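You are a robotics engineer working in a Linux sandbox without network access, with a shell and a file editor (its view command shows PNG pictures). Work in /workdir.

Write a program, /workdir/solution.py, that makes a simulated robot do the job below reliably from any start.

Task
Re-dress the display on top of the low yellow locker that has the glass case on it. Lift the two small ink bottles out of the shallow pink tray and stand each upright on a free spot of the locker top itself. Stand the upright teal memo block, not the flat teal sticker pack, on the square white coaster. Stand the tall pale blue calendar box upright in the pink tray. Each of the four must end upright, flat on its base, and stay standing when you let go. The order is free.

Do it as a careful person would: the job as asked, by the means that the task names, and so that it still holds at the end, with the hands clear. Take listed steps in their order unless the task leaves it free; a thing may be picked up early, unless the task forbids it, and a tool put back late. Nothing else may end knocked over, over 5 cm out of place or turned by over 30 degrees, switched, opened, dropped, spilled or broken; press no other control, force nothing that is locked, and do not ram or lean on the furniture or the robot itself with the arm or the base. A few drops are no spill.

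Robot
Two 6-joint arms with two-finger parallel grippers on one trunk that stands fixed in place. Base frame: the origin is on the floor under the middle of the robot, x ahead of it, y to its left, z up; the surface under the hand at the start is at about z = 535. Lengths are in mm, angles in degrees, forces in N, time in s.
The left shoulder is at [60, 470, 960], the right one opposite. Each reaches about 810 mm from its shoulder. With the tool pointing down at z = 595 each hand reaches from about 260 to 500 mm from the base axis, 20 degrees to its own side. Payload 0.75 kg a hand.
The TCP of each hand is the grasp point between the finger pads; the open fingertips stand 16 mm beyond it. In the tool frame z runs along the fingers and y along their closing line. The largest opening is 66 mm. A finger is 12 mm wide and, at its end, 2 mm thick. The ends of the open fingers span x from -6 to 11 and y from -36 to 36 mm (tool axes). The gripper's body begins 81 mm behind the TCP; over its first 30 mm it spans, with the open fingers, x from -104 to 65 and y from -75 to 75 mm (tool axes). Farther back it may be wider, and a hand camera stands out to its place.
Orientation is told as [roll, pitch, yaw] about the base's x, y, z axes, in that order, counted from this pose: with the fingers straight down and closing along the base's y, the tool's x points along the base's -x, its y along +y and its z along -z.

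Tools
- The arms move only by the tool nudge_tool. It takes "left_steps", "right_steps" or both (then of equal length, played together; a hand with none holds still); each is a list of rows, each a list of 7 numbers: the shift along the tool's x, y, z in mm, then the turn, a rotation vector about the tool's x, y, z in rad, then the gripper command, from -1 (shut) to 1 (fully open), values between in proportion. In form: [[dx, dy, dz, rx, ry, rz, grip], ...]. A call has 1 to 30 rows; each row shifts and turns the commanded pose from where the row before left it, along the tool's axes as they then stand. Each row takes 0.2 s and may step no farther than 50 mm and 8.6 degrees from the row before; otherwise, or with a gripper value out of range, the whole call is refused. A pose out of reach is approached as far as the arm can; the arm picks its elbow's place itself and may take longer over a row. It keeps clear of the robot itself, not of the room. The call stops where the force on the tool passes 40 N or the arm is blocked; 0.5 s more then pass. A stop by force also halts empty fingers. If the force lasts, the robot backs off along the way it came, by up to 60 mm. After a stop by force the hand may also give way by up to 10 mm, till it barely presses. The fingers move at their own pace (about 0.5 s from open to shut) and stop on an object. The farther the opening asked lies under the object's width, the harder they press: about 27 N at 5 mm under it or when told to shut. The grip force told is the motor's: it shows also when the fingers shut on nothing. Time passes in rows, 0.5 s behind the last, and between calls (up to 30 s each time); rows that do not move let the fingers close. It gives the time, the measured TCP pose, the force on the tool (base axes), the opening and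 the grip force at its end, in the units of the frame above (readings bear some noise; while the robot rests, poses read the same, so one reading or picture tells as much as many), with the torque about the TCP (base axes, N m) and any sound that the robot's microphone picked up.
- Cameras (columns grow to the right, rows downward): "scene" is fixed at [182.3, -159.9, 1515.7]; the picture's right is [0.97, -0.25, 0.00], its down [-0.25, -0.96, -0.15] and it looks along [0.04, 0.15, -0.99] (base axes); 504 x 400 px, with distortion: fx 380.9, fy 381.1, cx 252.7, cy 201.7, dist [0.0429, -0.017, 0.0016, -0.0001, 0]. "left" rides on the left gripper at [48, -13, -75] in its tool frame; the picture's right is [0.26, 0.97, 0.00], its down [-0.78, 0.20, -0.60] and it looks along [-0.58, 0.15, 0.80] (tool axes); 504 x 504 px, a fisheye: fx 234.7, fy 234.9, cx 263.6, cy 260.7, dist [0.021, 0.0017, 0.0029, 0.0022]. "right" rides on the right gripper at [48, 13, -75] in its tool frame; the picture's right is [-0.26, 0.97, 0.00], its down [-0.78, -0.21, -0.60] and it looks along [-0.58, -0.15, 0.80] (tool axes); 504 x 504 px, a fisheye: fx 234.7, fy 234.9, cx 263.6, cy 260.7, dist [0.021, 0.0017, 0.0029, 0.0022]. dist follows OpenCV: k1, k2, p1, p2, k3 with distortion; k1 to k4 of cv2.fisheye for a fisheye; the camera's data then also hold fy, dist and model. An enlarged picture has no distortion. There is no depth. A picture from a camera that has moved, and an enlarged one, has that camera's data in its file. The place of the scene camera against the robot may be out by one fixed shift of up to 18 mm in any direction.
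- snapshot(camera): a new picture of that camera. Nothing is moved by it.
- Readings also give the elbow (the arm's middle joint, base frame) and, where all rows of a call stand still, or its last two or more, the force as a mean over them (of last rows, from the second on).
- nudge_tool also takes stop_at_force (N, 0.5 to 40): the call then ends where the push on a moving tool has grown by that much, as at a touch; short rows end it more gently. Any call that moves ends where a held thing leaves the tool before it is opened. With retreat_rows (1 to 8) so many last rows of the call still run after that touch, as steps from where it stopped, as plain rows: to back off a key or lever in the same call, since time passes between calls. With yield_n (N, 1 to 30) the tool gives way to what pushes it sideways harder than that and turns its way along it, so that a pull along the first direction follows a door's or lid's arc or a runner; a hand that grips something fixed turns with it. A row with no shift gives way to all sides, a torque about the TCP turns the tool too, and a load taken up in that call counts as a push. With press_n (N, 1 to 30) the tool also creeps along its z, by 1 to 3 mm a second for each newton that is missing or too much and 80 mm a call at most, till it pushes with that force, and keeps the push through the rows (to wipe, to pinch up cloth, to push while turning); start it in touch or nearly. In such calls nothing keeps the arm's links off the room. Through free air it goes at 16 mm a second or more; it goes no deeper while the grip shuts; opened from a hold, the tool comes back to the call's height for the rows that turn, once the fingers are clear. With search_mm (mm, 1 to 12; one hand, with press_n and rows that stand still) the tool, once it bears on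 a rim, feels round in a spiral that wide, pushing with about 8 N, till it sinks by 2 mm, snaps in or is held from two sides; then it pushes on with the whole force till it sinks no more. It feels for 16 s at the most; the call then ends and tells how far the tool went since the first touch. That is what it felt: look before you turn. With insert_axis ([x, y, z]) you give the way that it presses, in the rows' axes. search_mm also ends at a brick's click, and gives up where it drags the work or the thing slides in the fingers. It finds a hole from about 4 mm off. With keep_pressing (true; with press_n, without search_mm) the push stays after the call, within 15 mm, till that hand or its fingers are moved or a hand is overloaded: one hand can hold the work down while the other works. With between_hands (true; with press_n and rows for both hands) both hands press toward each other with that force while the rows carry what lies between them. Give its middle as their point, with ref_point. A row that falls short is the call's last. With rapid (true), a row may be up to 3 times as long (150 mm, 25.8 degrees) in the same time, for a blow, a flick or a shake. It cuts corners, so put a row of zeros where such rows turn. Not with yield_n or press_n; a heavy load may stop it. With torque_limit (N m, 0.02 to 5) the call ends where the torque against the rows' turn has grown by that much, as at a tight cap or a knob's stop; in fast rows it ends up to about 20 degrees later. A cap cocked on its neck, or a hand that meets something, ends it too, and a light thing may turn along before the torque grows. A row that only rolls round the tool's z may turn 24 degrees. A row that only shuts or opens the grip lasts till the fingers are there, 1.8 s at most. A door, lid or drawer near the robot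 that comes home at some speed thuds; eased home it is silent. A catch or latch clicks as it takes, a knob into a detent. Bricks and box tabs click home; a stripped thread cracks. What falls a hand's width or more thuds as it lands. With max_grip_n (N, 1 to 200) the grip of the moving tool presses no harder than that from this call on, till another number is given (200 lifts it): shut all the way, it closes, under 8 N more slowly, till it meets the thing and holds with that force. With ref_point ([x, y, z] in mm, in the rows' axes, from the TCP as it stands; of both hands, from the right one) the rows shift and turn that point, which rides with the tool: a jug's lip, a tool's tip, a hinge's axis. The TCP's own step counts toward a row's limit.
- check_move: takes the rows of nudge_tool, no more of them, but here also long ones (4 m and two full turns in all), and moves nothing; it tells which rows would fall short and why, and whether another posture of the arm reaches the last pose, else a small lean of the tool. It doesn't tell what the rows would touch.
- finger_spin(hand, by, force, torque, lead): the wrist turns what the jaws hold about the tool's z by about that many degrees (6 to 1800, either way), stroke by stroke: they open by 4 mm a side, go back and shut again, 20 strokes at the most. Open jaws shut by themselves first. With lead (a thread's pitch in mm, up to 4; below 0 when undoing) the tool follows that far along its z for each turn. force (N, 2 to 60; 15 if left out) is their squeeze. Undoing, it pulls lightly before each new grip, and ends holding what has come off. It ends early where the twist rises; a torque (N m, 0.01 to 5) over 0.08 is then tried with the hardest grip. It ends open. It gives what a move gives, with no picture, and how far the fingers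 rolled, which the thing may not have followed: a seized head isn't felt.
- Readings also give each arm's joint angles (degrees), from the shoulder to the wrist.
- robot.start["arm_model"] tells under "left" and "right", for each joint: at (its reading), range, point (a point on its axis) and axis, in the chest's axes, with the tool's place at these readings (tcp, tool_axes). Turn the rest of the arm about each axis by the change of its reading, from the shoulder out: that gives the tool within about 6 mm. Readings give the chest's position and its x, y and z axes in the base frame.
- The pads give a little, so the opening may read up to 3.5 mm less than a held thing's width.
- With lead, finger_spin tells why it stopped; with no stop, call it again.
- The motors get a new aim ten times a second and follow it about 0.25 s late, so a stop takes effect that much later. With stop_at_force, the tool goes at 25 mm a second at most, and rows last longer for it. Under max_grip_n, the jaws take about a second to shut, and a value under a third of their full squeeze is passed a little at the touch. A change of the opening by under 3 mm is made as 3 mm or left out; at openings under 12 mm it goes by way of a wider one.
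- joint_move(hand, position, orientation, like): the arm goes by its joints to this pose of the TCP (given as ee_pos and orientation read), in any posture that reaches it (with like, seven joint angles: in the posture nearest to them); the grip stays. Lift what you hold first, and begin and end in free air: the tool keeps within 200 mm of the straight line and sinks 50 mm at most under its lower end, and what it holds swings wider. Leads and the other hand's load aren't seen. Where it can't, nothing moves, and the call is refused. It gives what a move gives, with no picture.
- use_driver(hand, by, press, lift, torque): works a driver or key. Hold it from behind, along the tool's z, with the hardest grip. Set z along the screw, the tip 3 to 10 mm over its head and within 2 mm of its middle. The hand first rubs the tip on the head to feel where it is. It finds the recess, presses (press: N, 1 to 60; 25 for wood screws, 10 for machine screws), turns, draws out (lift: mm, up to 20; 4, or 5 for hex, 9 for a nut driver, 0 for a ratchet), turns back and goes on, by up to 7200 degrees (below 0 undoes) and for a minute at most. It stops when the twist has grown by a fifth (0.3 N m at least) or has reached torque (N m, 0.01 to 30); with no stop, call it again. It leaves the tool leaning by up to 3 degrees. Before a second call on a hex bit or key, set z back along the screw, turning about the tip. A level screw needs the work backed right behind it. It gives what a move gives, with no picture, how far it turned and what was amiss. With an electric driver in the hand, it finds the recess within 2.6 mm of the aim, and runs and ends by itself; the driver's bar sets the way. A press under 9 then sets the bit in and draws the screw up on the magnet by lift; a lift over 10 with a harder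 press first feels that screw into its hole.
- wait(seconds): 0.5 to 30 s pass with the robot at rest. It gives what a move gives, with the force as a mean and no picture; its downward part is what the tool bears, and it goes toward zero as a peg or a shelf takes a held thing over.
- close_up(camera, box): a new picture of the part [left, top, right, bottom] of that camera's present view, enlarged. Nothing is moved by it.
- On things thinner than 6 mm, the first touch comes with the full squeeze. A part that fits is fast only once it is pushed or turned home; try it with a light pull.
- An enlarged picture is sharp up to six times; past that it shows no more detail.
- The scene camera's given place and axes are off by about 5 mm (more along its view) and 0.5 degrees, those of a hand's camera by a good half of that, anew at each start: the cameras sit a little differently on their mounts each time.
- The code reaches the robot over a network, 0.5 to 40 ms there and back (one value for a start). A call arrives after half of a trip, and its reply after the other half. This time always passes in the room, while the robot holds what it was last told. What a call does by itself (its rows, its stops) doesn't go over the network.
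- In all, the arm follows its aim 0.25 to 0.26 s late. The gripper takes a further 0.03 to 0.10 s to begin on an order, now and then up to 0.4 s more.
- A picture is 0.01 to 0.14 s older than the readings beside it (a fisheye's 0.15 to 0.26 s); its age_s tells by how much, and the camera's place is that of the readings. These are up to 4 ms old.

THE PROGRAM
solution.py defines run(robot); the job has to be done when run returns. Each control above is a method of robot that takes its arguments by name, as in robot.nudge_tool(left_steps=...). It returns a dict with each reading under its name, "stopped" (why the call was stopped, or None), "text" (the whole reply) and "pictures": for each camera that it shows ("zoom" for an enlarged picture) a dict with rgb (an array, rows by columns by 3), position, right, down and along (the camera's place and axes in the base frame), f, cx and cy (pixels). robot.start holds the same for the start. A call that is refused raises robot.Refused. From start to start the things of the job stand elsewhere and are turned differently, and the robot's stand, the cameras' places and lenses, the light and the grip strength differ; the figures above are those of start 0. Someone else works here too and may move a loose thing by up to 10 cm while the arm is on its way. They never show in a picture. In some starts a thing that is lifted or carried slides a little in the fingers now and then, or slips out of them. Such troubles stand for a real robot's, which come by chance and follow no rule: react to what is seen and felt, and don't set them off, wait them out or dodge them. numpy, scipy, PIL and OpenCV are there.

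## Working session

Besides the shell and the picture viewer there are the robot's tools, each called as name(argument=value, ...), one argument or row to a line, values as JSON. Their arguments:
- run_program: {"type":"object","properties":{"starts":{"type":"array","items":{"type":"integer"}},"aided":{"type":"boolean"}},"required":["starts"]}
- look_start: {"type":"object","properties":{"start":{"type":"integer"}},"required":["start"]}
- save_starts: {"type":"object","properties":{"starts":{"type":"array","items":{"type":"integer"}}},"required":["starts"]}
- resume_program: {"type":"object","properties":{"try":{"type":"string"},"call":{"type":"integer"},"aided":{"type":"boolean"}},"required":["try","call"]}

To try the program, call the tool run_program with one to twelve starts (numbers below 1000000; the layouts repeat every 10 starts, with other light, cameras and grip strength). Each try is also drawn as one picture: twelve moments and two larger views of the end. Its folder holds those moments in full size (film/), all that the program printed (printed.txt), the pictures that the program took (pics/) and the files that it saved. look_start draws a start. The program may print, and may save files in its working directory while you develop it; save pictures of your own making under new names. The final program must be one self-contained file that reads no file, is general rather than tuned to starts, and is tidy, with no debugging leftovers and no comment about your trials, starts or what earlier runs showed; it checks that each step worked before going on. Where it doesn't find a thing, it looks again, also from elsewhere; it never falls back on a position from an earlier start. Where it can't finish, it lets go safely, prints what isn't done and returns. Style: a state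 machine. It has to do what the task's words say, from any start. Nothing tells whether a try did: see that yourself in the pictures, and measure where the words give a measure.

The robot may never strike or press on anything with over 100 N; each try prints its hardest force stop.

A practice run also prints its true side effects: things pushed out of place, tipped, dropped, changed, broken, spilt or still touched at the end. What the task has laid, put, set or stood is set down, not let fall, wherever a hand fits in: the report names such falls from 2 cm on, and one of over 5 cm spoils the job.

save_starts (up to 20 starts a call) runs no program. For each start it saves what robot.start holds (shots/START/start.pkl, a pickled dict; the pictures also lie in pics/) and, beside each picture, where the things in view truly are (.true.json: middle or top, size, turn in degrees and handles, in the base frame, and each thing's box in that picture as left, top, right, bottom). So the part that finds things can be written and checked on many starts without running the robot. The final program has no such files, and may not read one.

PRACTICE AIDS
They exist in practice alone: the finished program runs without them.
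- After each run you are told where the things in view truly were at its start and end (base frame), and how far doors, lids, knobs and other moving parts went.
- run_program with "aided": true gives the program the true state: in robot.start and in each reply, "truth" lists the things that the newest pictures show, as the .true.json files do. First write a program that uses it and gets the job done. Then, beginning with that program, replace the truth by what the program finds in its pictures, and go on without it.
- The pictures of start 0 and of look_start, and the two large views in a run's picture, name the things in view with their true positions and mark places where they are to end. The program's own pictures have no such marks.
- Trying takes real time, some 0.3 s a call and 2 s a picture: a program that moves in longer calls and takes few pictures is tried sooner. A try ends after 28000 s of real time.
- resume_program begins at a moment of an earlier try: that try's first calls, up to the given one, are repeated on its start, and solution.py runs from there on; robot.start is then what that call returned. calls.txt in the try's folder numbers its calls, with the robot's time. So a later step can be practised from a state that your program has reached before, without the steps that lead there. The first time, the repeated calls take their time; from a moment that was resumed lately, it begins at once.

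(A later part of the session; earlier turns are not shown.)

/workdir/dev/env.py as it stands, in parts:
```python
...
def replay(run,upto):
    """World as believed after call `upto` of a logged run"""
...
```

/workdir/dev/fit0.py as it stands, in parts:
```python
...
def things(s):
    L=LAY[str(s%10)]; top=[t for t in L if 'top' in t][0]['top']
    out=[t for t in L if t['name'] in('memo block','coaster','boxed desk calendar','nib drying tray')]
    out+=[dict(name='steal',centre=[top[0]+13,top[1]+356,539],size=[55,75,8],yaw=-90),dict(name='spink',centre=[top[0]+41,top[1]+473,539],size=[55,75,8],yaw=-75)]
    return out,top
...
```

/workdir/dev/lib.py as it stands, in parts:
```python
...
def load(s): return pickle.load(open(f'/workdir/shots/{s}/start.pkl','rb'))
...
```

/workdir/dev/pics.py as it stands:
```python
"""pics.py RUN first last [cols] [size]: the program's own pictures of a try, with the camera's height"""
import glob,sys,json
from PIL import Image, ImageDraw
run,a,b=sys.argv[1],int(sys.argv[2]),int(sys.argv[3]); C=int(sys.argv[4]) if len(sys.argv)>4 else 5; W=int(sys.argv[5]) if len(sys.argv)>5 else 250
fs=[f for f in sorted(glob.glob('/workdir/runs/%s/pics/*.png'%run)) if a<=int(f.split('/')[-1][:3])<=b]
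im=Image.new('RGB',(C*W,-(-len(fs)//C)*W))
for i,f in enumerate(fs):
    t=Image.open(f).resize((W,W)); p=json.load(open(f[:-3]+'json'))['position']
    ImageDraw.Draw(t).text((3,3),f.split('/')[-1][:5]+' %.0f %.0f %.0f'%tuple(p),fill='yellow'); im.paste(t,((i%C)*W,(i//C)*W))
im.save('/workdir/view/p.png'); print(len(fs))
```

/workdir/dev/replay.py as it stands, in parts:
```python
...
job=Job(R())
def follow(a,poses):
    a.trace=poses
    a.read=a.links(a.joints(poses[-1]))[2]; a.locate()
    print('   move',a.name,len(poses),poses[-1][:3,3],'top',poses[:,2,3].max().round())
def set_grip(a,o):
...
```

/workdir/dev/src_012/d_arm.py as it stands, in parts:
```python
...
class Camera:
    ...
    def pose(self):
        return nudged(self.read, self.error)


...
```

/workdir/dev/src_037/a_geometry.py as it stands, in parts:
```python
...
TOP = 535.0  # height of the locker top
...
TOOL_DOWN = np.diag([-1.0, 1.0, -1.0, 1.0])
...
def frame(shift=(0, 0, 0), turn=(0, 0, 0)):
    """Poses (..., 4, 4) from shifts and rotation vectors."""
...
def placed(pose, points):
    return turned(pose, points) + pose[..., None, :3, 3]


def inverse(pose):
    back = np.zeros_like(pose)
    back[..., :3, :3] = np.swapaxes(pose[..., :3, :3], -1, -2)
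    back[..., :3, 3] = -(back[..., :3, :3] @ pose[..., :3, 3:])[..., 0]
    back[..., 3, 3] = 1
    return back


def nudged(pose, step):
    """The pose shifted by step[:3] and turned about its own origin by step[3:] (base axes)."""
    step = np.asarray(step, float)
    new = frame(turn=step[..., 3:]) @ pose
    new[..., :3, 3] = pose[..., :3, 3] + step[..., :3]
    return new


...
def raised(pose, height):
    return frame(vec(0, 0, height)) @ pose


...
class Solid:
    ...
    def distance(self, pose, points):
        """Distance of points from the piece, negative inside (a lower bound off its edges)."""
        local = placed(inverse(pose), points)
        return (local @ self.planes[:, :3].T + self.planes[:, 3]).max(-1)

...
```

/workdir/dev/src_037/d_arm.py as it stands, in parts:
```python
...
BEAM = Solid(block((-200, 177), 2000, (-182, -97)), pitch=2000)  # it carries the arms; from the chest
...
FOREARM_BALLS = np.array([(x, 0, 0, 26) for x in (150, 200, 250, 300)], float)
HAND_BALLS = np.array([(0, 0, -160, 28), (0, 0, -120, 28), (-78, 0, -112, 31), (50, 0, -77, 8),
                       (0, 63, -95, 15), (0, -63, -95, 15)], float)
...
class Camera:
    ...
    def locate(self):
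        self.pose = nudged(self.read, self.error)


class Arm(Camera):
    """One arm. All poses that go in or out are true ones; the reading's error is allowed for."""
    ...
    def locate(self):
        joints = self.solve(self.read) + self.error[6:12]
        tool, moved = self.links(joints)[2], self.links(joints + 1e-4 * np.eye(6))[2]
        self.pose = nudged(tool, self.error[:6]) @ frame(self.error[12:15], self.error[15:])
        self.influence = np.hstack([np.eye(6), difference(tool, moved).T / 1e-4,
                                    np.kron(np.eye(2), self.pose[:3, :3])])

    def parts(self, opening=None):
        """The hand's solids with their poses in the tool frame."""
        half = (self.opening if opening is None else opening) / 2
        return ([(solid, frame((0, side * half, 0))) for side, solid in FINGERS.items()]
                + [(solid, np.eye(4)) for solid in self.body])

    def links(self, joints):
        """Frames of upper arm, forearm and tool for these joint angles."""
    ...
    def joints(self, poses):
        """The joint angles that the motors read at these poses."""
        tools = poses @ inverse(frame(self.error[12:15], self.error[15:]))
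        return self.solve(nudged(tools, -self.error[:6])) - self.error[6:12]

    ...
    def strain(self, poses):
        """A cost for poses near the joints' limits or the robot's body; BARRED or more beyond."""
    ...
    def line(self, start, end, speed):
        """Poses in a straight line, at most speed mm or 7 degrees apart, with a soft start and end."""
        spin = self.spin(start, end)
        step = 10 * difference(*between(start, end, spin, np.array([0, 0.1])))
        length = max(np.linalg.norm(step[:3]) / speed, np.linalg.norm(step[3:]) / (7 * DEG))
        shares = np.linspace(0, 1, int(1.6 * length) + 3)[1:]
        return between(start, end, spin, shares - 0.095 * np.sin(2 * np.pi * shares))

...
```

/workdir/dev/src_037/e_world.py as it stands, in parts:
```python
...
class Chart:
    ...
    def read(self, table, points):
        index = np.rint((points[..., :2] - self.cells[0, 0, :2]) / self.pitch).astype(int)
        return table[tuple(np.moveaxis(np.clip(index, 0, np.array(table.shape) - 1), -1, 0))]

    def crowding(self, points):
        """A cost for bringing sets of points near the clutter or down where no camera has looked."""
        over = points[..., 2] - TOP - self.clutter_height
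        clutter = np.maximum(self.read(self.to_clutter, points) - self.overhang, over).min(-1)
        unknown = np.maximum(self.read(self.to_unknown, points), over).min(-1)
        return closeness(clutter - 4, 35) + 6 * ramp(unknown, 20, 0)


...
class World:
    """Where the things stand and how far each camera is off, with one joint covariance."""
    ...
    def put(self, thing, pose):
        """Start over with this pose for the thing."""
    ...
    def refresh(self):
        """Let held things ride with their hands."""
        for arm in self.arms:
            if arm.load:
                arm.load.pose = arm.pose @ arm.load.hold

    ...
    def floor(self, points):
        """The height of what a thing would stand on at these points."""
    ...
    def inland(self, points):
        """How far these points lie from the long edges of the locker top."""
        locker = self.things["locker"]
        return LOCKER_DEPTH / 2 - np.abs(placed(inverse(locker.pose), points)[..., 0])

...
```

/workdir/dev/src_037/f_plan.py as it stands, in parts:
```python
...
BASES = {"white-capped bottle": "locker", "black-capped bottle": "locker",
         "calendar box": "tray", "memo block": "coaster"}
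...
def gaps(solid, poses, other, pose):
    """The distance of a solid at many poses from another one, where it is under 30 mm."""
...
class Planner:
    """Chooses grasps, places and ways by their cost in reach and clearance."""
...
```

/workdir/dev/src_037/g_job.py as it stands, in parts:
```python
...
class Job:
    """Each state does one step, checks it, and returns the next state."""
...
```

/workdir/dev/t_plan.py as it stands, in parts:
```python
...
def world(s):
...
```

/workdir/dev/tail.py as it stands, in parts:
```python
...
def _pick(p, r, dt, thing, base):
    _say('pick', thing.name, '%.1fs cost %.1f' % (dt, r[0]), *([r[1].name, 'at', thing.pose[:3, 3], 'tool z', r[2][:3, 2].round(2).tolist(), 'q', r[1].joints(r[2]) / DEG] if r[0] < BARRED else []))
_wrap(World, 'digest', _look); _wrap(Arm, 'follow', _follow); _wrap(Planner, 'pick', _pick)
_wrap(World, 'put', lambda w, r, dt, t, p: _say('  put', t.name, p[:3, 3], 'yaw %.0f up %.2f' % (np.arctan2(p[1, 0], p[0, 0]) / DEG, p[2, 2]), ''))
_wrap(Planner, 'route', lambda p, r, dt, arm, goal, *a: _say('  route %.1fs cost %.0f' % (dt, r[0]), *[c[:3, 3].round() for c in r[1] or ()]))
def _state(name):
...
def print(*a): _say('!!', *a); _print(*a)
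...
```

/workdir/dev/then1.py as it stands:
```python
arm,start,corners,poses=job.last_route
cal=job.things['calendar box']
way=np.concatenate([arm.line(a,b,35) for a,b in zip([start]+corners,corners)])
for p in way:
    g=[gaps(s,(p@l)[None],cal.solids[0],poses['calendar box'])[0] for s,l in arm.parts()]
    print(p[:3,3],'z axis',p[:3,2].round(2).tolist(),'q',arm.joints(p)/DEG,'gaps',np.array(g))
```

```bash
cd /workdir; python3 - <<'EOF'
s=open('dev/replay.py').read()
s=s.replace("""    a.read=a.links(a.joints(poses[-1]))[2]; a.locate()
""","""    end=poses[-1]
    if a.load:
        at=end@a.load.hold
        under=job.world.floor(at[None,:3,3])[0]-placed(at,a.load.skin)[:,2].min()
        end=raised(end,max(0,under))
    a.read=a.links(a.joints(end))[2]; a.locate()
""")
open('dev/replay.py','w').write(s)
EOF
OMP_NUM_THREADS=1 THEN=dev/then1.py python3 dev/replay.py 038_start315 68 2>&1 | sed -n '/^pic 59/,$p' | cut -c1-170 | head -80
```

```text
pic 59 right off the replayed pose by [ 1.9  0.1 -0.8  0.  -0.2  0. ]
   move right 4 [ 263.3 -321.9  573.2] top 577.0
   move right 4 [ 263.3 -321.9  569.2] top 573.0
   move right 4 [ 263.3 -321.9  578.7] top 579.0
   move right 13 [ 258.3 -308.1  676.5] top 676.0
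pic 68 right off the replayed pose by [-3.2 16.2 -2.   0.1 -0.5  0.4]
   route cost -1024 from [ 255. -292.  674.] [ 279. -259.  669.] [ 292. -221.  671.] [ 301. -180.  676.] [ 305. -137.  684.] [297. -89. 701.] 
   move right 20 [297.5 -89.1 700.8] top 701.0
locker [ 400.3 -156.6  534.5] 0 top 1435
tray [333.  -89.8 535.9] -0 top 549
coaster [272.7  81.2 535.1] 38 top 539
memo block [503.1 231.4 535.1] 140 top 635
calendar box [ 349.5 -217.3  534.8] 147 top 645
white-capped bottle [ 262.6 -315.9  535.1] 29 top 591
black-capped bottle [297.4 -89.1 538.8] 88 top 595
teal sticker pack [372.3 226.9 534.9] 90 top 543
tall glass [449.1  95.4 534.9] -1 top 737
low glass [479.2 -14.9 534.5] -2 top 723
[ 259.  -286.7  673.5] z axis [0.11, -0.26, -0.96] q [ 50.5  39.7 118.5 -36.3  22.4 -36.2] gaps [ 40.7  57.1  41.1 101.9  64.4  93.3]
[ 267.3 -275.6  671.5] z axis [0.11, -0.24, -0.96] q [ 50.1  39.  116.2 -33.7  22.4 -43.1] gaps [ 31.2  44.7  39.6 100.9  64.5  90.7]
[ 275.5 -264.5  669.5] z axis [0.1, -0.22, -0.97] q [ 49.6  38.2 113.7 -30.7  22.7 -50.3] gaps [20.4 32.  38.  99.7 64.5 88.1]
[ 279.2 -259.4  668.6] z axis [0.1, -0.22, -0.97] q [ 49.5  37.9 112.5 -29.3  22.9 -53.7] gaps [15.2 73.6 37.3 99.2 64.5 86.8]
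[ 281.2 -253.4  668.9] z axis [0.1, -0.21, -0.97] q [ 49.7  37.7 111.5 -27.9  23.3 -56.5] gaps [ 9.9 68.4 37.8 99.8 65.6 87. ]
[ 285.6 -240.   669.8] z axis [0.1, -0.19, -0.98] q [ 50.2  37.4 109.2 -25.   24.2 -63. ] gaps [  5.7  57.9  39.  101.2  68.   87.2]
[ 290.1 -226.7  670.6] z axis [0.09, -0.18, -0.98] q [ 50.6  36.9 106.7 -22.   25.3 -69.4] gaps [  6.4  47.3  40.  102.6  70.4  87.4]
[ 292.1 -220.6  671. ] z axis [0.09, -0.17, -0.98] q [ 50.8  36.6 105.6 -20.8  25.9 -72.2] gaps [  6.7  42.4  40.5 103.2  71.4  87.5]
[ 293.4 -214.3  671.8] z axis [0.09, -0.16, -0.98] q [ 51.1  36.5 104.6 -19.5  26.2 -75.1] gaps [  7.6  37.8  41.5 104.2  73.1  87.9]
[ 296.4 -200.2  673.5] z axis [0.08, -0.14, -0.99] q [ 51.6  36.2 102.3 -16.6  27.1 -81.5] gaps [  8.8  25.4  43.5 106.6  76.7  88.8]
[ 299.4 -186.   675.3] z axis [0.07, -0.12, -0.99] q [ 52.   35.7  99.8 -13.7  28.3 -87.8] gaps [ 11.4  15.6  45.5 108.9  80.3  89.6]
[ 300.7 -179.7  676.1] z axis [0.07, -0.12, -0.99] q [ 52.2  35.4  98.6 -12.4  28.9 -90.7] gaps [ 13.7  16.6  46.4 109.9  81.9  90. ]
[ 301.4 -173.   677.4] z axis [0.07, -0.1, -0.99] q [ 52.4  35.3  97.7 -11.2  29.2 -93.5] gaps [ 19.4  18.1  47.8 111.4  84.   90.7]
[ 303.  -158.2  680.2] z axis [0.06, -0.08, -1.0] q [ 52.9  35.   95.4  -8.3  30.1 -99.8] gaps [ 32.1  21.   50.8 114.7  88.6  92.4]
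[ 304.6 -143.4  683. ] z axis [0.04, -0.06, -1.0] q [  53.3   34.5   92.9   -5.4   31.3 -106.2] gaps [ 44.4  23.4  53.8 117.9  93.2  94.1]
[ 305.3 -136.7  684.3] z axis [0.04, -0.05, -1.0] q [  53.5   34.2   91.7   -4.2   32.  -109.1] gaps [ 49.6  24.6  55.1 119.3  95.2  94.8]
[ 304.1 -129.3  686.8] z axis [0.03, -0.04, -1.0] q [  54.    34.2   90.7   -3.1   32.7 -111.4] gaps [ 54.4  27.   57.7 121.9  98.3  96.9]
[ 301.4 -112.9  692.5] z axis [0.02, -0.02, -1.0] q [  55.    34.    88.2   -1.    34.5 -116.6] gaps [ 65.   31.1  63.5 127.8 105.3 101.6]
[298.7 -96.5 698.2] z axis [0.01, -0.01, -1.0] q [  56.    33.6   85.5    1.1   36.6 -121.6] gaps [ 35.8  36.3  69.2 133.5 112.1 106.3]
[297.5 -89.1 700.8] z axis [0.0, -0.0, -1.0] q [  56.4   33.4   84.1    1.9   37.6 -123.8] gaps [ 38.5  38.5  71.7 136.1 115.2 108.4]
```

```bash
cd /workdir; grep -n "def closeness" -A6 src/a_geometry.py; grep -n "def ramp" -A4 src/a_geometry.py; grep -n "^BARRED" src/a_geometry.py; cat > dev/then2.py <<'EOF'
arm,start,corners,poses=job.last_route
P=job.planner
way=np.concatenate([start[None]]+[arm.line(a,b,30) for a,b in zip([start]+corners,corners)])
j=arm.joints(way)
gap=[(BEAM.distance(arm.chest, placed(link, balls[:, :3])) - balls[:, 3]).min(-1) for link, balls in zip(arm.links(j)[1:], (FOREARM_BALLS, HAND_BALLS))]
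for p,s,c,g0,g1 in list(zip(way,arm.strain(way),P.crowding(arm.parts(),way),*gap))[:14]: print(p[:3,3],'strain %.1f crowd %.1f beam %.1f %.1f'%(s,c,g0,g1))
EOF
OMP_NUM_THREADS=1 THEN=dev/then2.py python3 dev/replay.py 038_start315 68 2>&1 | tail -14 | cut -c1-170 & OMP_NUM_THREADS=1 python3 dev/replay.py 038_start311 81 > view/r311.txt 2>&1; wait; grep -v "move right" view/r311.txt | cut -c1-200 | tail -50
```

```text
61:def closeness(gap, wanted):
62-    """A cost that grows as a gap shrinks below the wanted one, and bars a touch."""
63-    return 8 * ramp(gap, wanted, 0) ** 2 + 40 * ramp(gap, wanted / 2, 0) ** 2 + BARRED * (gap < 2) * (1.1 - gap / 20)
64-
65-
66-def turned(pose, vectors):
67-    return vectors @ np.swapaxes(pose[..., :3, :3], -1, -2)
57:def ramp(x, zero, one):
58-    return np.clip((x - zero) / (one - zero), 0, 1)
59-
60-
61-def closeness(gap, wanted):
19:BARRED = 1000.0  # the cost of what cannot be done
[ 255.3 -291.8  674.4] strain 1066.3 crowd 0.0 beam 34.3 5.5
[ 259.  -286.7  673.5] strain 28.9 crowd 0.0 beam 37.6 7.2
[ 267.3 -275.6  671.5] strain 11.3 crowd 0.0 beam 45.2 11.3
[ 275.5 -264.5  669.5] strain 2.7 crowd 0.3 beam 53.2 16.0
[ 279.2 -259.4  668.6] strain 2.0 crowd 1.2 beam 57.0 18.2
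[ 281.2 -253.4  668.9] strain 1.8 crowd 4.7 beam 58.6 18.4
[ 285.6 -240.   669.8] strain 1.4 crowd 16.7 beam 62.6 19.4
[ 290.1 -226.7  670.6] strain 1.0 crowd 14.0 beam 66.8 20.7
[ 292.1 -220.6  671. ] strain 0.8 crowd 12.9 beam 66.9 21.5
[ 293.4 -214.3  671.8] strain 0.7 crowd 10.1 beam 67.5 21.5
[ 296.4 -200.2  673.5] strain 0.6 crowd 6.9 beam 68.6 22.1
[ 299.4 -186.   675.3] strain 0.4 crowd 2.7 beam 69.5 23.2
[ 300.7 -179.7  676.1] strain 0.3 crowd 1.6 beam 69.8 23.9
[ 301.4 -173.   677.4] strain 0.3 crowd 0.6 beam 70.7 23.9
   move left 20 [300. 450. 850.] top 863.0
   route cost 0 from [ 300. -450.  850.] [ 367. -114.  850.] [ 367. -114.  690.] 
pic 7 right off the replayed pose by [-6.6 -7.  -9.4 -1.   0.8  0.1]
   route cost 0 from [ 357. -129.  680.] [ 357. -129.  701.] [ 376. -123.  701.] 
pic 11 right off the replayed pose by [ 3.  -0.4 -0.4 -0.1 -0.1 -0.4]
pic 15 right off the replayed pose by [ 0.7  0.4 -0.3 -0.1 -0.   0.1]
pic 18 right off the replayed pose by [ 1.3  0.4 -0.1 -0.1 -0.2 -0.2]
pic 20 right off the replayed pose by [ 0.7  0.5 -0.3  0.1 -0.1  0.2]
pic 24 right off the replayed pose by [ 0.1 -0.2  0.3  0.1 -0.   0.1]
   route cost 0 from [ 385. -117.  601.] [ 327. -266.  601.] [ 327. -266.  600.] load
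pic 26 right off the replayed pose by [ 0.3  0.1  2.5  0.3  0.  -0. ]
pic 29 right off the replayed pose by [ 1.   2.8  0.7  0.3 -0.3 -0.1]
pic 31 right off the replayed pose by [-0.2  0.6 -0.4 -0.1 -0.2  0.3]
pic 34 right off the replayed pose by [-0.2  1.3  1.2 -0.1  0.1 -0. ]
pic 36 right off the replayed pose by [ 0.6  1.   1.5 -0.   0.2  0.2]
pic 38 right off the replayed pose by [ 0.2 -0.5 -0.4  0.1 -0.2 -0.1]
pic 42 right off the replayed pose by [-0.1  0.   0.3 -0.1 -0.  -0.1]
pic 44 right off the replayed pose by [-0.6 -0.2  0.4 -0.1  0.  -0.1]
pic 53 right off the replayed pose by [ 3.8  2.1 -1.8  0.1 -0.1  0.1]
   route cost 0 from [ 335. -261.  676.] [ 335. -261.  693.] [320. -96. 693.] 
pic 57 right off the replayed pose by [-2.2 -4.3 -2.7 -0.5  0.2 -0.3]
   route cost 0 from [ 318. -100.  692.] [ 318. -100.  693.] [313. -93. 693.] 
pic 60 right off the replayed pose by [-0.5 -0.9  0.5 -0.1 -0.2  0.5]
pic 62 right off the replayed pose by [-0.3 -0.4 -0.4 -0.2  0.2  0.2]
pic 66 right off the replayed pose by [-1.2 -0.3 -0.8 -0.   0.1 -0. ]
pic 68 right off the replayed pose by [-0.1 -0.1  0.6 -0.  -0.1  0.3]
pic 72 right off the replayed pose by [-0.7 -1.3 -0.3 -0.3  0.  -0. ]
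   route cost 14 from [327. -73. 595.] [327. -73. 640.] [ 327. -347.  640.] [ 327. -347.  595.] load
pic 75 right off the replayed pose by [ 0.7  0.4  1.3 -0.1 -0.  -0.1]
pic 81 right off the replayed pose by [-13.4  -6.6  78.8   0.1  -0.    0.2]
carry: the white-capped bottle does not sit in the fingers as it did
locker [ 462.  -226.6  534.4] 0 top 1435
tray [355.9 -93.  535.3] 139 top 549
coaster [315.3  96.4 535.6] 70 top 540
memo block [538.  221.4 535.6] 161 top 636
calendar box [ 480.3 -266.3  535.1] 158 top 645
white-capped bottle [ 315.5 -120.   687.7] -151 top 744
black-capped bottle [ 327.6 -265.   535.1] -133 top 591
teal sticker pack [433.1 203.3 534.7] 91 top 543
pink sticker pack [462.6 321.7 534.7] 106 top 543
tall glass [509.8  70.9 534.8] -4 top 738
low glass [541.  -39.  534.6] -2 top 723
```

```bash
cd /workdir; cat runs/038_start311/printed.txt | head; python3 dev/pics.py 038_start311 60 81 4 330
```

```text
carry: the right arm stopped: stopped in row 8 (right hand): the held thing left the tool; the commanded pose is now the measured one
No safe grasp for the white-capped bottle as it is seen to stand.
No safe grasp for the white-capped bottle as it is seen to stand.
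No safe grasp for the white-capped bottle as it is seen to stand.
No safe grasp for the white-capped bottle as it is seen to stand.
No safe grasp for the white-capped bottle as it is seen to stand.
Not done: the white-capped bottle does not stand on the locker.
Not done: the calendar box does not stand on the tray.
7
```

View /workdir/view/p.png

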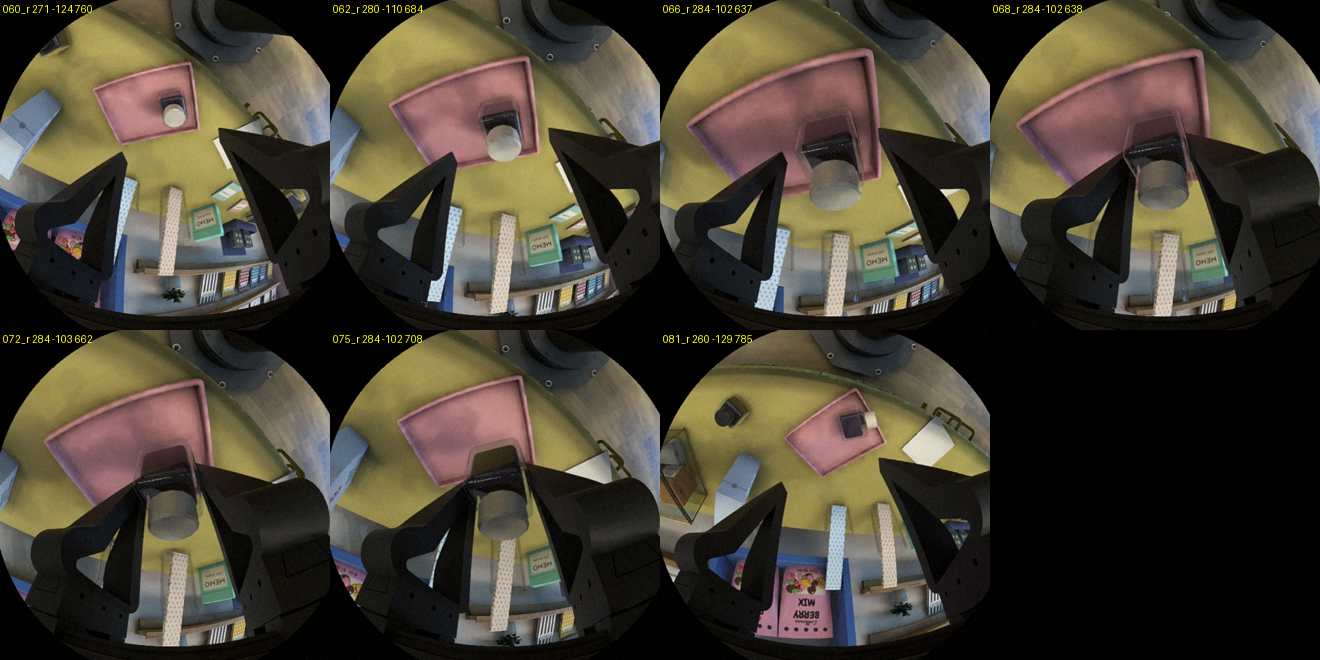

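```bash
cd /workdir; cat dev/t_plan.py; ls dev; sed -n 1,60p src/a_geometry.py; sed -n 64,125p src/a_geometry.py
```

```text
exec(open('/workdir/dev/env.py').read())
def world(s):
    st=load(s); w=World(Fake(st)); L=LAY[str(s%10)]; top=[t for t in L if 'top' in t][0]['top']; nb=0
    for x in L:
        n=NAMES.get(x['name'])
        if n=='bottle': n=('white','black')[nb]+'-capped bottle'; nb+=1
        if n: w.put(w.things[n],flat(*x['centre'][:2],x['foot_top_z'][0],x['yaw']*DEG))
    for n,c in (('teal sticker pack',(13,356)),('pink sticker pack',(41,473)),('tall glass',(90,225)),('low glass',(120,116)),('locker',(40,-7))):
        w.put(w.things[n],flat(top[0]+c[0],top[1]+c[1],TOP,0))
    C=Chart.cells; free=(C[...,1]>top[1]-240)|(np.abs(C[...,0]-top[0]-40)>105)
    w.chart.to_clutter=4*cv2.distanceTransform(free.astype(np.uint8),cv2.DIST_L2,3); w.chart.to_doubt=w.chart.to_clutter; w.chart.to_unknown=w.chart.to_clutter*0+999
    for a in w.arms: a.read=frame((300,450*a.side,850))@TOOL_DOWN
    return w
def simulate(w,tag):
    P=Planner(w); out=[]
    for a in w.arms: a.read=frame((300,450*a.side,850))@TOOL_DOWN; a.error*=0; a.bias*=0; a.locate(); a.opening=66
    names=sorted(list(BASES)[:2],key=lambda n:w.things[n].pose[1,3])+list(BASES)[2:]
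    for n in names:
        t,b=w.things[n],w.things[BASES[n]]; t0=time.time(); cost,arm,g=P.pick(t,b)
        if cost>=BARRED: out.append(n[:3]+' NONE'); continue
        for o in w.arms:
            if o is not arm: o.read=frame((300,450*o.side,850))@TOOL_DOWN; o.locate()
        r1=P.route(arm,backed(g,HOVER+20))[0]; arm.read=g; arm.locate(); arm.opening=min(t.size[:2],key=lambda x:abs(x-np.ptp(placed(inverse(g)@t.pose,t.solids[0].corners)[:,1])))-1; w.attach(arm,t); arm.read=raised(g,LIFT); arm.locate(); w.refresh()
        goal=P.delivery(arm,b)
        if goal is None: out.append(n[:3]+' NO GOAL'); arm.load=None; continue
        end=goal@inverse(t.hold); r2=P.route(arm,raised(end,LIFT))[0]; arm.read=end; arm.locate(); w.detach(arm); arm.read=backed(end,100); arm.locate(); arm.opening=66
        out.append('%s %s c%.0f lean%.0f r%d,%d %.0fs'%(n[:3],arm.name[0],cost,np.degrees(np.arccos(-g[2,2])),r1,r2,time.time()-t0)+(' %s'%goal[:2,3].round() if b.furniture else ''))
    print(tag,' | '.join(out),flush=True)
if __name__=='__main__':
  if len(sys.argv)>1:
    for g in sys.argv[1:]:
      for run in sorted(glob.glob('/workdir/runs/'+g)):
        run=run.split('/')[-1]; lines=open(f'/workdir/runs/{run}/log.txt').read().split('== choose')[0].splitlines()
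        n=max(int(l.split()[0][1:]) for l in lines if l.startswith('#')); simulate(replay(run,n),run)
  else:
    for s in range(10): simulate(world(s),s)
aside.py
bad.py
brief.py
bset.pkl
bset.py
build.sh
bumps.py
clip.pkl
col.py
col2.py
dbg.py
drift.pkl
drift.py
ed.py
env.py
err.pkl
est.pkl
est.py
final_033.py
final_038.py
fit0.py
fric.py
held.py
holds.py
kin.py
knock.py
lag.py
layouts.json
lg.sh
lib.py
meas.py
mont.py
moves.py
ov.py
pics.py
rep.py
replay.py
resume.py
shift.py
show.py
show2.py
slides.py
slips.py
src_011
src_012
src_013b
src_015
src_018
src_020
src_022
src_029
src_031
src_037
summ.py
t_absent.py
t_arm.py
t_b2.py
t_b3.py
t_bot.py
t_chart.py
t_clip.py
t_det.py
t_first.py
t_fr.py
t_free.py
t_grain.py
t_like.py
t_lock.py
t_log.py
t_ly2.py
t_ly3.py
t_lying.py
t_map.py
t_plan.py
t_rank.py
t_refind.py
t_rel.py
t_rep33.py
t_sd.py
tail.py
then1.py
then2.py
tilts.py
tr.py
v.py
"""Re-dress the display on the yellow locker.

The arms read their own pose only roughly, so every picture is matched against
the outlines of the known things: one filter keeps the poses of the things and
the errors of the cameras. A state machine then moves one thing at a time and
looks again after every step. Lengths are in mm, angles in rad.
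"""
import itertools

import cv2
import numpy as np
from scipy.spatial import ConvexHull
from scipy.spatial.transform import Rotation

TOP = 535.0  # height of the locker top
DEG = np.pi / 180
TOOL_DOWN = np.diag([-1.0, 1.0, -1.0, 1.0])
HANDS = ("left", "right")
BARRED = 1000.0  # the cost of what cannot be done


# ------------------------------------------------------------------ geometry

def frame(shift=(0, 0, 0), turn=(0, 0, 0)):
    """Poses (..., 4, 4) from shifts and rotation vectors."""
    shift, turn = np.broadcast_arrays(np.asarray(shift, float), np.asarray(turn, float))
    pose = np.zeros(shift.shape[:-1] + (4, 4))
    rotation = Rotation.from_rotvec(turn.reshape(-1, 3).copy()).as_matrix()
    pose[..., :3, :3] = rotation.reshape(shift.shape + (3,))
    pose[..., :3, 3] = shift
    pose[..., 3, 3] = 1
    return pose


def vec(x, y, z):
    return np.stack(np.broadcast_arrays(x, y, z), -1).astype(float)


def flat(x, y, z, yaw):
    """Level poses."""
    return frame(vec(x, y, z), vec(0, 0, yaw))


def heading(pose):
    return np.arctan2(pose[1, 0], pose[0, 0])


def grid(*axes):
    """All combinations of the given values, one flat array for each."""
    return [a.ravel() for a in np.meshgrid(*axes, indexing="ij")]


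def unit(v):
    return v / (np.linalg.norm(v, axis=-1, keepdims=True) + 1e-12)


def ramp(x, zero, one):
    return np.clip((x - zero) / (one - zero), 0, 1)




def turned(pose, vectors):
    return vectors @ np.swapaxes(pose[..., :3, :3], -1, -2)


def placed(pose, points):
    return turned(pose, points) + pose[..., None, :3, 3]


def inverse(pose):
    back = np.zeros_like(pose)
    back[..., :3, :3] = np.swapaxes(pose[..., :3, :3], -1, -2)
    back[..., :3, 3] = -(back[..., :3, :3] @ pose[..., :3, 3:])[..., 0]
    back[..., 3, 3] = 1
    return back


def nudged(pose, step):
    """The pose shifted by step[:3] and turned about its own origin by step[3:] (base axes)."""
    step = np.asarray(step, float)
    new = frame(turn=step[..., 3:]) @ pose
    new[..., :3, 3] = pose[..., :3, 3] + step[..., :3]
    return new


def difference(start, end):
    """The step that nudged() needs to get from start to end."""
    rotation = end[..., :3, :3] @ np.swapaxes(start[..., :3, :3], -1, -2)
    turn = Rotation.from_matrix(rotation.reshape(-1, 3, 3)).as_rotvec().reshape(rotation.shape[:-1])
    return np.concatenate([end[..., :3, 3] - start[..., :3, 3], turn], -1)


def leverage(pose, points, directions):
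    """How far each part of such a step moves these points along these directions."""
    return np.c_[directions, np.cross(points - pose[:3, 3], directions)]


def offset(start, end):
    """How far apart two poses are; a degree counts about as much as a millimetre."""
    return np.linalg.norm(difference(start, end) * (1, 1, 1, 50, 50, 50), axis=-1)


def unlike(poses, apart):
    """The numbers of the poses that are this far apart from all that were taken before them."""
    taken, left = [], np.arange(len(poses))
    while len(left):
        taken.append(left[0])
        left = left[offset(poses[left[0]], poses[left]) > apart]
    return taken


def between(start, end, spin, shares):
    """Poses along the straight line from start to end that turn by spin about the vertical."""
    rest = difference(start, nudged(end, (0, 0, 0, 0, 0, -spin)))
    return nudged(nudged(start, shares[:, None] * rest), shares[:, None] * (0, 0, 0, 0, 0, spin))


def raised(pose, height):
    return frame(vec(0, 0, height)) @ pose
```

```bash
cd /workdir; cat dev/env.py | head -40; cat dev/build.sh; python3 -c "
import json;L=json.load(open('dev/layouts.json'))
for k,v in L.items(): print(k,[(x['name'][:8],[round(c) for c in x.get('centre',x.get('top'))[:2]]) for x in v])"
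```

```text
import sys,time; sys.path.insert(0,'/workdir/dev')
from lib import *
exec(''.join(open(f).read() for f in sorted(glob.glob('/workdir/src/[a-z]_*.py'))))
np.set_printoptions(precision=1,suppress=True,linewidth=200)
LAY=json.load(open('/workdir/dev/layouts.json'))
NAMES={'nib drying tray':'tray','coaster':'coaster','memo block':'memo block','boxed desk calendar':'calendar box','ink bottle':'bottle'}
def yawof(T): return np.degrees(np.arctan2(T[1,0],T[0,0]))
def errs(w,L):
    out={}
    for t in w.things.values():
        c=[x for x in L if NAMES.get(x['name'],'?') in t.name and 'glass' not in t.name]
        if not c: continue
        if not t.known: out[t.name]=None; continue
        x=min(c,key=lambda x:np.linalg.norm(np.array(x['centre'][:2])-t.pose[:2,3])); per=np.degrees(t.period)
        out[t.name]=np.r_[t.pose[:2,3]-x['centre'][:2],(yawof(t.pose)-x['yaw']+per/2)%per-per/2]
    return out
def drawn(w,view,k=1.5,screens=False,gamma=1):
    im=cv2.resize((255*(view.rgb[:,:,::-1]/255)**gamma).astype(np.uint8),None,fx=k,fy=k,interpolation=cv2.INTER_CUBIC)
    items=[(s,t.pose,(0,0,255) if t.sighting>=.5 else (255,0,255)) for t in w.known for s in t.shown]
    if screens: items+=[(s,p,(0,255,0)) for s,p,g in view.screens]
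    for s,T,col in items:
        P,o,rim=s.outline(T,view.eye)
        if s.colour=='yellow': rim[:]=True
        u,v=view.project(P[rim])
        for a,b in zip(u,v):
            if abs(a)<1e4 and abs(b)<1e4: cv2.circle(im,(int((a+.5)*k),int((b+.5)*k)),1,col,-1)
    return im
def sheet(ims,cols,path='/workdir/view/o.png'):
    h=max(i.shape[0] for i in ims);w=max(i.shape[1] for i in ims);rows=-(-len(ims)//cols)
    o=np.zeros((rows*h,cols*w,3),np.uint8)
    for n,i in enumerate(ims): o[n//cols*h:n//cols*h+i.shape[0],n%cols*w:n%cols*w+i.shape[1]]=i
    cv2.imwrite(path,o)
class Fake:
    def __init__(s,start): s.start=start
def replay(run,upto):
    """World as believed after call `upto` of a logged run"""
    run=glob.glob(f'/workdir/runs/{run}')[0]; D=pickle.load(open(run+'/log.pkl','rb')); w=World(Fake(D['start'])); cams={c.name:c for c in [w.scene,*w.arms]}
    for name,k,r in D['log'][:upto]:
        if name!='snapshot':
            for a in w.arms: a.take(r)
#!/bin/bash
cd /workdir; cat src/[a-z]_*.py > solution.py
if [ "$1" != final ]; then
python3 - <<'PY' >> solution.py
import re
s=open('/workdir/src/g_job.py').read(); s=s[s.index('# --- states'):]
print('STATES =',[n for n in re.findall(r'    def (\w+)\(self\):',s)])
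PY
cat dev/tail.py >> solution.py; fi
python3 -c "import solution" && wc -l solution.py
0 [('ink bott', [375, -190]), ('near loc', [370, -190]), ('ink bott', [357, -122]), ('memo blo', [470, 173]), ('coaster', [270, 66]), ('boxed de', [297, -354]), ('nib dryi', [366, -156]), ('wooden b', [470, 35]), ('wooden b', [473, 35]), ('wooden b', [476, 35]), ('candy po', [605, -262]), ('display ', [460, 35]), ('sticker ', [383, 166]), ('wooden b', [519, -74]), ('candy po', [604, -134]), ('wooden b', [521, -74]), ('candy po', [671, -267]), ('candy po', [671, -129]), ('wooden b', [524, -74]), ('enamel p', [440, -490]), ('enamel p', [360, -490]), ('glass di', [409, -630]), ('enamel p', [390, -580])]
1 [('ink bott', [381, -101]), ('near loc', [420, -140]), ('ink bott', [329, -55]), ('memo blo', [538, 235]), ('coaster', [315, 111]), ('boxed de', [477, -250]), ('nib dryi', [355, -78]), ('candy po', [655, -212]), ('wooden b', [520, 85]), ('wooden b', [523, 85]), ('wooden b', [526, 85]), ('candy po', [654, -84]), ('candy po', [721, -217]), ('display ', [510, 85]), ('potted p', [723, 242]), ('wooden b', [569, -24]), ('wooden b', [571, -24]), ('wooden b', [574, -24]), ('sticker ', [433, 216]), ('potted p', [648, -238]), ('enamel p', [490, -440])]
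2 [('ink bott', [312, -107]), ('near loc', [420, -140]), ('ink bott', [334, -41]), ('memo blo', [564, 337]), ('coaster', [351, 83]), ('boxed de', [365, -242]), ('nib dryi', [323, -74]), ('candy po', [655, -212]), ('wooden b', [520, 85]), ('wooden b', [523, 85]), ('wooden b', [526, 85]), ('candy po', [654, -84]), ('candy po', [721, -217]), ('display ', [510, 85]), ('wooden b', [569, -24]), ('wooden b', [571, -24]), ('potted p', [723, 242]), ('sticker ', [433, 216]), ('enamel p', [490, -440]), ('wooden b', [574, -24]), ('potted p', [648, -238])]
3 [('ink bott', [293, -82]), ('near loc', [420, -140]), ('ink bott', [363, -76]), ('memo blo', [556, 268]), ('coaster', [398, 67]), ('boxed de', [421, -223]), ('nib dryi', [328, -79]), ('wooden b', [520, 85]), ('wooden b', [523, 85]), ('wooden b', [526, 85]), ('display ', [510, 85]), ('candy po', [655, -212]), ('potted p', [648, -238]), ('sticker ', [433, 216]), ('wooden b', [569, -24]), ('wooden b', [571, -24]), ('wooden b', [574, -24]), ('enamel p', [490, -440]), ('candy po', [721, -217]), ('enamel p', [410, -440]), ('candy po', [654, -84]), ('potted p', [723, 242])]
4 [('ink bott', [374, -128]), ('near loc', [420, -140]), ('ink bott', [410, -68]), ('memo blo', [548, 188]), ('coaster', [391, 111]), ('boxed de', [534, -263]), ('nib dryi', [392, -98]), ('candy po', [655, -212]), ('potted p', [648, -238]), ('wooden b', [520, 85]), ('wooden b', [523, 85]), ('wooden b', [526, 85]), ('candy po', [721, -217]), ('enamel p', [490, -440]), ('candy po', [654, -84]), ('display ', [510, 85]), ('sticker ', [433, 216]), ('wooden b', [569, -24]), ('wooden b', [571, -24]), ('wooden b', [574, -24]), ('sticker ', [461, 333]), ('potted p', [723, 242])]
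5 [('ink bott', [309, -98]), ('near loc', [370, -140]), ('ink bott', [379, -98]), ('memo blo', [513, 221]), ('coaster', [282, 71]), ('boxed de', [360, -225]), ('nib dryi', [344, -98]), ('wooden b', [470, 85]), ('wooden b', [473, 85]), ('wooden b', [476, 85]), ('candy po', [605, -212]), ('display ', [460, 85]), ('candy po', [604, -84]), ('wooden b', [519, -24]), ('wooden b', [521, -24]), ('wooden b', [524, -24]), ('potted p', [673, 242]), ('greeting', [693, 218]), ('greeting', [696, 216]), ('candy po', [671, -217])]
6 [('ink bott', [297, -181]), ('near loc', [370, -190]), ('ink bott', [341, -127]), ('memo blo', [500, 175]), ('coaster', [262, 108]), ('boxed de', [383, -326]), ('nib dryi', [319, -154]), ('wooden b', [470, 35]), ('wooden b', [473, 35]), ('wooden b', [476, 35]), ('candy po', [605, -262]), ('display ', [460, 35]), ('sticker ', [383, 166]), ('wooden b', [519, -74]), ('wooden b', [521, -74]), ('wooden b', [524, -74]), ('candy po', [604, -134]), ('display ', [490, -74]), ('candy po', [671, -267]), ('candy po', [671, -129]), ('candy po', [604, -117])]
7 [('ink bott', [493, -204]), ('near loc', [370, -190]), ('ink bott', [425, -184]), ('memo blo', [505, 268]), ('coaster', [262, 7]), ('boxed de', [314, -291]), ('nib dryi', [459, -194]), ('wooden b', [470, 35]), ('wooden b', [473, 35]), ('wooden b', [476, 35]), ('candy po', [605, -262]), ('potted p', [598, -288]), ('display ', [460, 35]), ('enamel p', [440, -490]), ('candy po', [671, -267]), ('wooden b', [519, -74]), ('enamel p', [360, -490]), ('sticker ', [383, 166]), ('candy po', [604, -134]), ('candy po', [604, -117]), ('wooden b', [521, -74]), ('wooden b', [524, -74])]
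8 [('ink bott', [324, -121]), ('near loc', [370, -190]), ('ink bott', [306, -189]), ('memo blo', [525, 169]), ('coaster', [276, 33]), ('boxed de', [474, -329]), ('nib dryi', [315, -155]), ('wooden b', [470, 35]), ('wooden b', [473, 35]), ('wooden b', [476, 35]), ('display ', [460, 35]), ('candy po', [605, -262]), ('potted p', [598, -288]), ('wooden b', [519, -74]), ('wooden b', [521, -74]), ('wooden b', [524, -74]), ('candy po', [671, -267]), ('enamel p', [440, -490]), ('candy po', [604, -134]), ('enamel p', [360, -490]), ('sticker ', [383, 166])]
9 [('ink bott', [319, -79]), ('near loc', [420, -140]), ('ink bott', [385, -55]), ('memo blo', [552, 197]), ('coaster', [361, 82]), ('boxed de', [530, -156]), ('nib dryi', [352, -67]), ('wooden b', [520, 85]), ('wooden b', [523, 85]), ('wooden b', [526, 85]), ('candy po', [655, -212]), ('display ', [510, 85]), ('candy po', [654, -84]), ('wooden b', [569, -24]), ('wooden b', [571, -24]), ('wooden b', [574, -24]), ('sticker ', [433, 216]), ('candy po', [721, -217]), ('enamel p', [490, -440]), ('enamel p', [410, -440])]
```

```bash
cd /workdir; sed -n 40,60p dev/env.py; ls runs | grep -E '^0(2[6-9]|3[01])' | tr '\n' ' '
```

```text
            for a in w.arms: a.take(r)
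            continue
        b=r['belief']; cam=cams[k['camera']]; v=View(r['pictures'][k['camera']]); known=w.known
        cam.error=b['error'] if 'error' in b else np.r_[difference(cam.read,b['view']@inverse(cam.mount)),np.zeros(len(cam.error)-6)]; cam.locate()
        for t in w.things.values():
            t.known=t.name in b['things']
            if t.known: t.pose=b['things'][t.name][0]
            if t.known and t not in known and not t.furniture: w.chart.forget(t)
        w.aim(cam,v)
        if w.things['locker'].known: w.chart.add(v,w.known,w.inland(Chart.cells))
    return w
029_start1008 029_start1021 029_start1026 029_start1037 029_start1040 029_start1041 029_start1049 029_start1057 029_start1063 029_start1077 029_start1080 029_start1099 030_start1080 031_start1080 031_start1081 031_start1082 031_start1083 031_start1084 031_start1085 
```

```bash
cd /workdir; cat > dev/mkworlds.py <<'EOF'
exec(open('/workdir/dev/env.py').read())
out={}
for run in sorted(glob.glob('/workdir/runs/02[2-9]*')+glob.glob('/workdir/runs/031*'),reverse=True):
    run=run.split('/')[-1]; n=int(run.split('start')[1])
    if sum(k[0]%10==n%10 for k in out)>=3 or any(k[0]==n for k in out) or not os.path.exists(f'/workdir/runs/{run}/log.pkl'): continue
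    try:
        txt=open(f'/workdir/runs/{run}/log.txt').read()
        lines=txt.split('== take')[0].splitlines()
        k=max(int(l.split()[0][1:]) for l in lines if l.startswith('#')); w=replay(run,k)
    except Exception as e: print(run,e); continue
    if any(not w.things[n].known for n in [*BASES,*BASES.values()]): continue
    st={a:b for a,b in w.robot.start.items()}
    for p in st['pictures'].values(): p['rgb']=None
    out[n,run]=dict(start=st,things={t.name:t.pose for t in w.known},chart=dict(vars(w.chart)),arms=[a.error for a in w.arms])
    print(run,end=' ',flush=True)
pickle.dump(out,open('/workdir/dev/worlds.pkl','wb')); print(len(out))
EOF
cat > dev/sim.py <<'EOF'
"""The whole state machine on an ideal robot with ideal sight. usage: sim.py SRC SEED PART/PARTS [filter]"""
import sys,glob,pickle,time,os,builtins
src=sys.argv[1]
exec(''.join(open(f).read() for f in sorted(glob.glob(f'/workdir/{src}/[a-z]_*.py'))))
np.set_printoptions(precision=0,suppress=True,linewidth=200)
seed=int(sys.argv[2]); part,parts=map(int,sys.argv[3].split('/')); V=os.environ.get('V')
W=pickle.load(open('/workdir/dev/worlds.pkl','rb'))
class R:
    class Refused(Exception): pass
def look(w,camera,wanted=(),doubted=None):
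    w.refresh()
    for t in w.things.values():
        t.visible=t.sighting=1; t.steady=True
        if t.pose is not None and not t.known: t.known=True
    if camera in w.arms and camera.load is None and seed:
        camera.read=frame(rng.normal(0,1.0,3))@camera.read; camera.locate()
def follow(a,poses):
    w=job.world; end=poses[-1]
    parts=a.parts()+([(s,a.load.hold) for s in a.load.hard] if a.load else [])
    if stat['in']:
        for t in w.known:
            for o in t.hard if t is not a.load else ():
                if placed(t.pose,o.corners)[:,2].max()>TOP+20:
                    g=np.min([gaps(s,poses@l,o,t.pose) for s,l in parts]); k='L' if a.load else 'E'
                    if g<stat[k][0]: stat[k]=(g,t.name[:3])
    if a.load:
        at=end@a.load.hold
        stat['high']=max(stat['high'],(round(placed(poses@a.load.hold,a.load.skin)[...,2].min(-1).max()-TOP),a.load.name[:3]))
        end=raised(end,max(0,w.floor(at[None,:3,3])[0]-placed(at,a.load.skin)[:,2].min()))
    stat['rows']+=len(poses)
    a.read=a.links(a.joints(end))[2]; a.locate()
def set_grip(a,o):
    if o==0:
        t=job.thing; h=inverse(a.pose)@t.pose; o=t.size[np.argmax(np.abs(h[1,:3]))]-1
    a.opening=o
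World.look=look; Arm.follow=follow; Arm.set_grip=set_grip
t0=Job.travel
def travel(j,arm,goal):
    stat['in']=True
    try: t0(j,arm,goal)
    finally: stat['in']=False
Job.travel=travel
r0=Planner.route
def route(p,arm,goal,*a):
    t=time.process_time(); r=r0(p,arm,goal,*a)
    if V and (not a or V=='2'): builtins.print('   '+'  '*len(a)+'route %.1fs cost %.0f'%(time.process_time()-t,r[0]),arm.pose[:3,3],*[c[:3,3] for c in r[1] or [goal]],arm.load.name if arm.load else '')
    return r
Planner.route=route
p0=Planner.pick
def pick(p,t,b):
    r=p0(p,t,b)
    if V: builtins.print('pick',t.name,t.pose[:3,3],'cost %.1f'%r[0],r[1] and r[1].name)
    return r
Planner.pick=pick
def print(*a): stat['msg'].append(str(a[0])[:46])
def shuffle(w):
    """One of the loose things is moved to a free place."""
    for _ in range(200):
        t=w.things[rng.choice([*BASES,'coaster','calendar box'])]; old=t.pose
        a=rng.uniform(0,2*np.pi); d=rng.uniform(30,100)
        t.pose=nudged(old,(d*np.cos(a),d*np.sin(a),0,0,0,rng.uniform(-.4,.4)))
        foot=placed(t.pose,t.skin); tray=w.things['tray']
        ok=w.inland(foot).min()>10 and w.chart.read(w.chart.to_clutter,foot).min()>15
        ok&=all(gaps(t.solids[0],t.pose[None],s,o.pose)[0]>6 for o in w.known if o is not t for s in (o.hard[1:] if o is tray and t.small else o.hard[1:] if o.furniture else o.hard))
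        if t.small: ok&=w.floor(t.pose[None,:3,3])[0]>TOP+2
        if ok: return t.name[:3]
        t.pose=old
for (n,run),d in sorted(W.items(),key=lambda x:(x[0][0]%10,x[0][0]))[part::parts]:
    if len(sys.argv)>4 and str(n) not in sys.argv[4:]: continue
    rng=np.random.default_rng(seed*10000+n); r=R(); r.start=d['start']; job=Job(r); w=job.world
    for k,p in d['things'].items(): w.put(w.things[k],p)
    vars(w.chart).update(d['chart'])
    for a,e in zip(w.arms,d['arms']): a.error=e; a.read=frame((300,450*a.side,850))@TOOL_DOWN; a.locate()
    moved=shuffle(w) if seed>1 else '-'
    stat={'in':False,'L':(99,''),'E':(99,''),'high':(0,''),'msg':[],'rows':0}; t=time.process_time()
    job.run()
    builtins.print(n,moved,'empty %.0f %s'%stat['E'],'loaded %.0f %s'%stat['L'],'high %d %s'%stat['high'],'rows',stat['rows'],'%.0fs'%(time.process_time()-t),*[w.things[k].pose[:2,3] for k in list(BASES)[:2]],stat['msg'][:3] or '',flush=True)
EOF
OMP_NUM_THREADS=1 timeout 550 python3 dev/mkworlds.py
```

```text
031_start1085 031_start1084 031_start1083 031_start1082 031_start1081 031_start1080 029_start1099 029_start1077 029_start1063 029_start1057 029_start1049 029_start1041 029_start1040 029_start1037 029_start1026 029_start1021 029_start1008 023_start99 023_start98 023_start96 023_start95 023_start94 023_start93 023_start92 023_start90 022_start82 26
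```

```bash
cd /workdir; rm -rf dev/src_038; cp -r src dev/src_038; cat > dev/sim2.sh <<'EOF'
#!/bin/bash
# sim2.sh SRC SEED
cd /workdir; export OMP_NUM_THREADS=1
python3 dev/sim.py $1 $2 0/2 > view/sim_a.txt 2>&1 & python3 dev/sim.py $1 $2 1/2 > view/sim_b.txt 2>&1; wait
cat view/sim_a.txt view/sim_b.txt | awk '{print $1%10, $0}' | sort -n -s -k1,1 | cut -d' ' -f2- | tee view/sim_$(basename $1)_$2.txt | cut -c1-220
EOF
chmod +x dev/sim2.sh; time dev/sim2.sh dev/src_038 1
```

```text
90 - empty 21 loc loaded 19 cal high 29 whi rows 498 4s [278. -76.] [ 438. -332.] 
1080 - empty 21 loc loaded 17 cal high 29 whi rows 519 4s [ 454. -252.] [ 422. -316.] 
1040 - empty 31 cal loaded 14 cal high 29 whi rows 493 4s [294. -44.] [ 438. -316.] 
1041 - empty 28 loc loaded 15 bla high 29 whi rows 533 4s [ 326. -204.] [ 326. -268.] 
1021 - empty 28 loc loaded 22 whi high 29 whi rows 528 3s [ 358. -236.] [ 358. -316.] 
1081 - empty 29 loc loaded 24 cal high 29 whi rows 533 4s [ 326. -236.] [ 342. -316.] 
82 - empty 30 cal loaded 12 cal high 29 whi rows 533 5s [ 470. -172.] [ 486. -268.] 
1082 - empty 30 cal loaded 10 cal high 44 bla rows 527 7s [ 406. -140.] [ 454. -268.] 
92 - empty 31 loc loaded 10 cal high 29 whi rows 525 5s [ 438. -124.] [ 486. -252.] 
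1063 - empty 10 cal loaded 8 cal high 44 bla rows 609 15s [ 326. -364.] [ 438. -348.] 
93 - empty 30 cal loaded 11 cal high 125 whi rows 560 12s [ 470. -332.] [ 342. -332.] 
1083 - empty 34 cal loaded 10 cal high 75 whi rows 577 10s [ 406. -348.] [ 342. -332.] 
94 - empty 20 loc loaded 15 cal high 29 whi rows 599 5s [ 406. -348.] [ 342. -268.] 
1084 - empty 21 loc loaded 15 loc high 29 whi rows 571 5s [ 406. -300.] [ 342. -236.] 
95 - empty 3 cal loaded 12 cal high 75 bla rows 555 18s [ 486. -220.] [ 278. -316.] 
1085 - empty 17 loc loaded 8 cal high 44 whi rows 527 13s [ 502. -316.] [ 486. -156.] 
96 - empty 37 loc loaded 19 whi high 29 whi rows 559 4s [ 486. -172.] [294. -28.] 
1026 - empty 31 cal loaded 19 whi high 29 whi rows 571 4s [ 470. -204.] [278. -60.] 
1037 - empty 22 loc loaded 22 cal high 30 bla rows 588 4s [ 310. -124.] [ 470. -332.] 
1077 - empty 23 loc loaded 23 cal high 30 bla rows 536 6s [ 326. -124.] [ 470. -332.] 
1057 - empty 27 loc loaded 15 cal high 30 bla rows 595 5s [ 342. -124.] [ 470. -364.] 
1008 - empty 17 loc loaded 17 tal high 74 cal rows 558 10s [ 310. -316.] [ 438. -220.] 
98 - empty 16 loc loaded 16 loc high 74 cal rows 595 11s [ 294. -316.] [ 422. -220.] 
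1049 - empty 27 loc loaded 14 tal high 30 whi rows 611 4s [ 406. -252.] [ 326. -204.] 
99 - empty 25 loc loaded 13 tal high 30 cal rows 587 4s [ 326. -220.] [ 406. -268.] 
1099 - empty 25 loc loaded 14 tal high 30 mem rows 604 4s [ 342. -236.] [ 422. -284.] 
real	1m33.814s
user	2m52.439s
sys	0m1.586s
```

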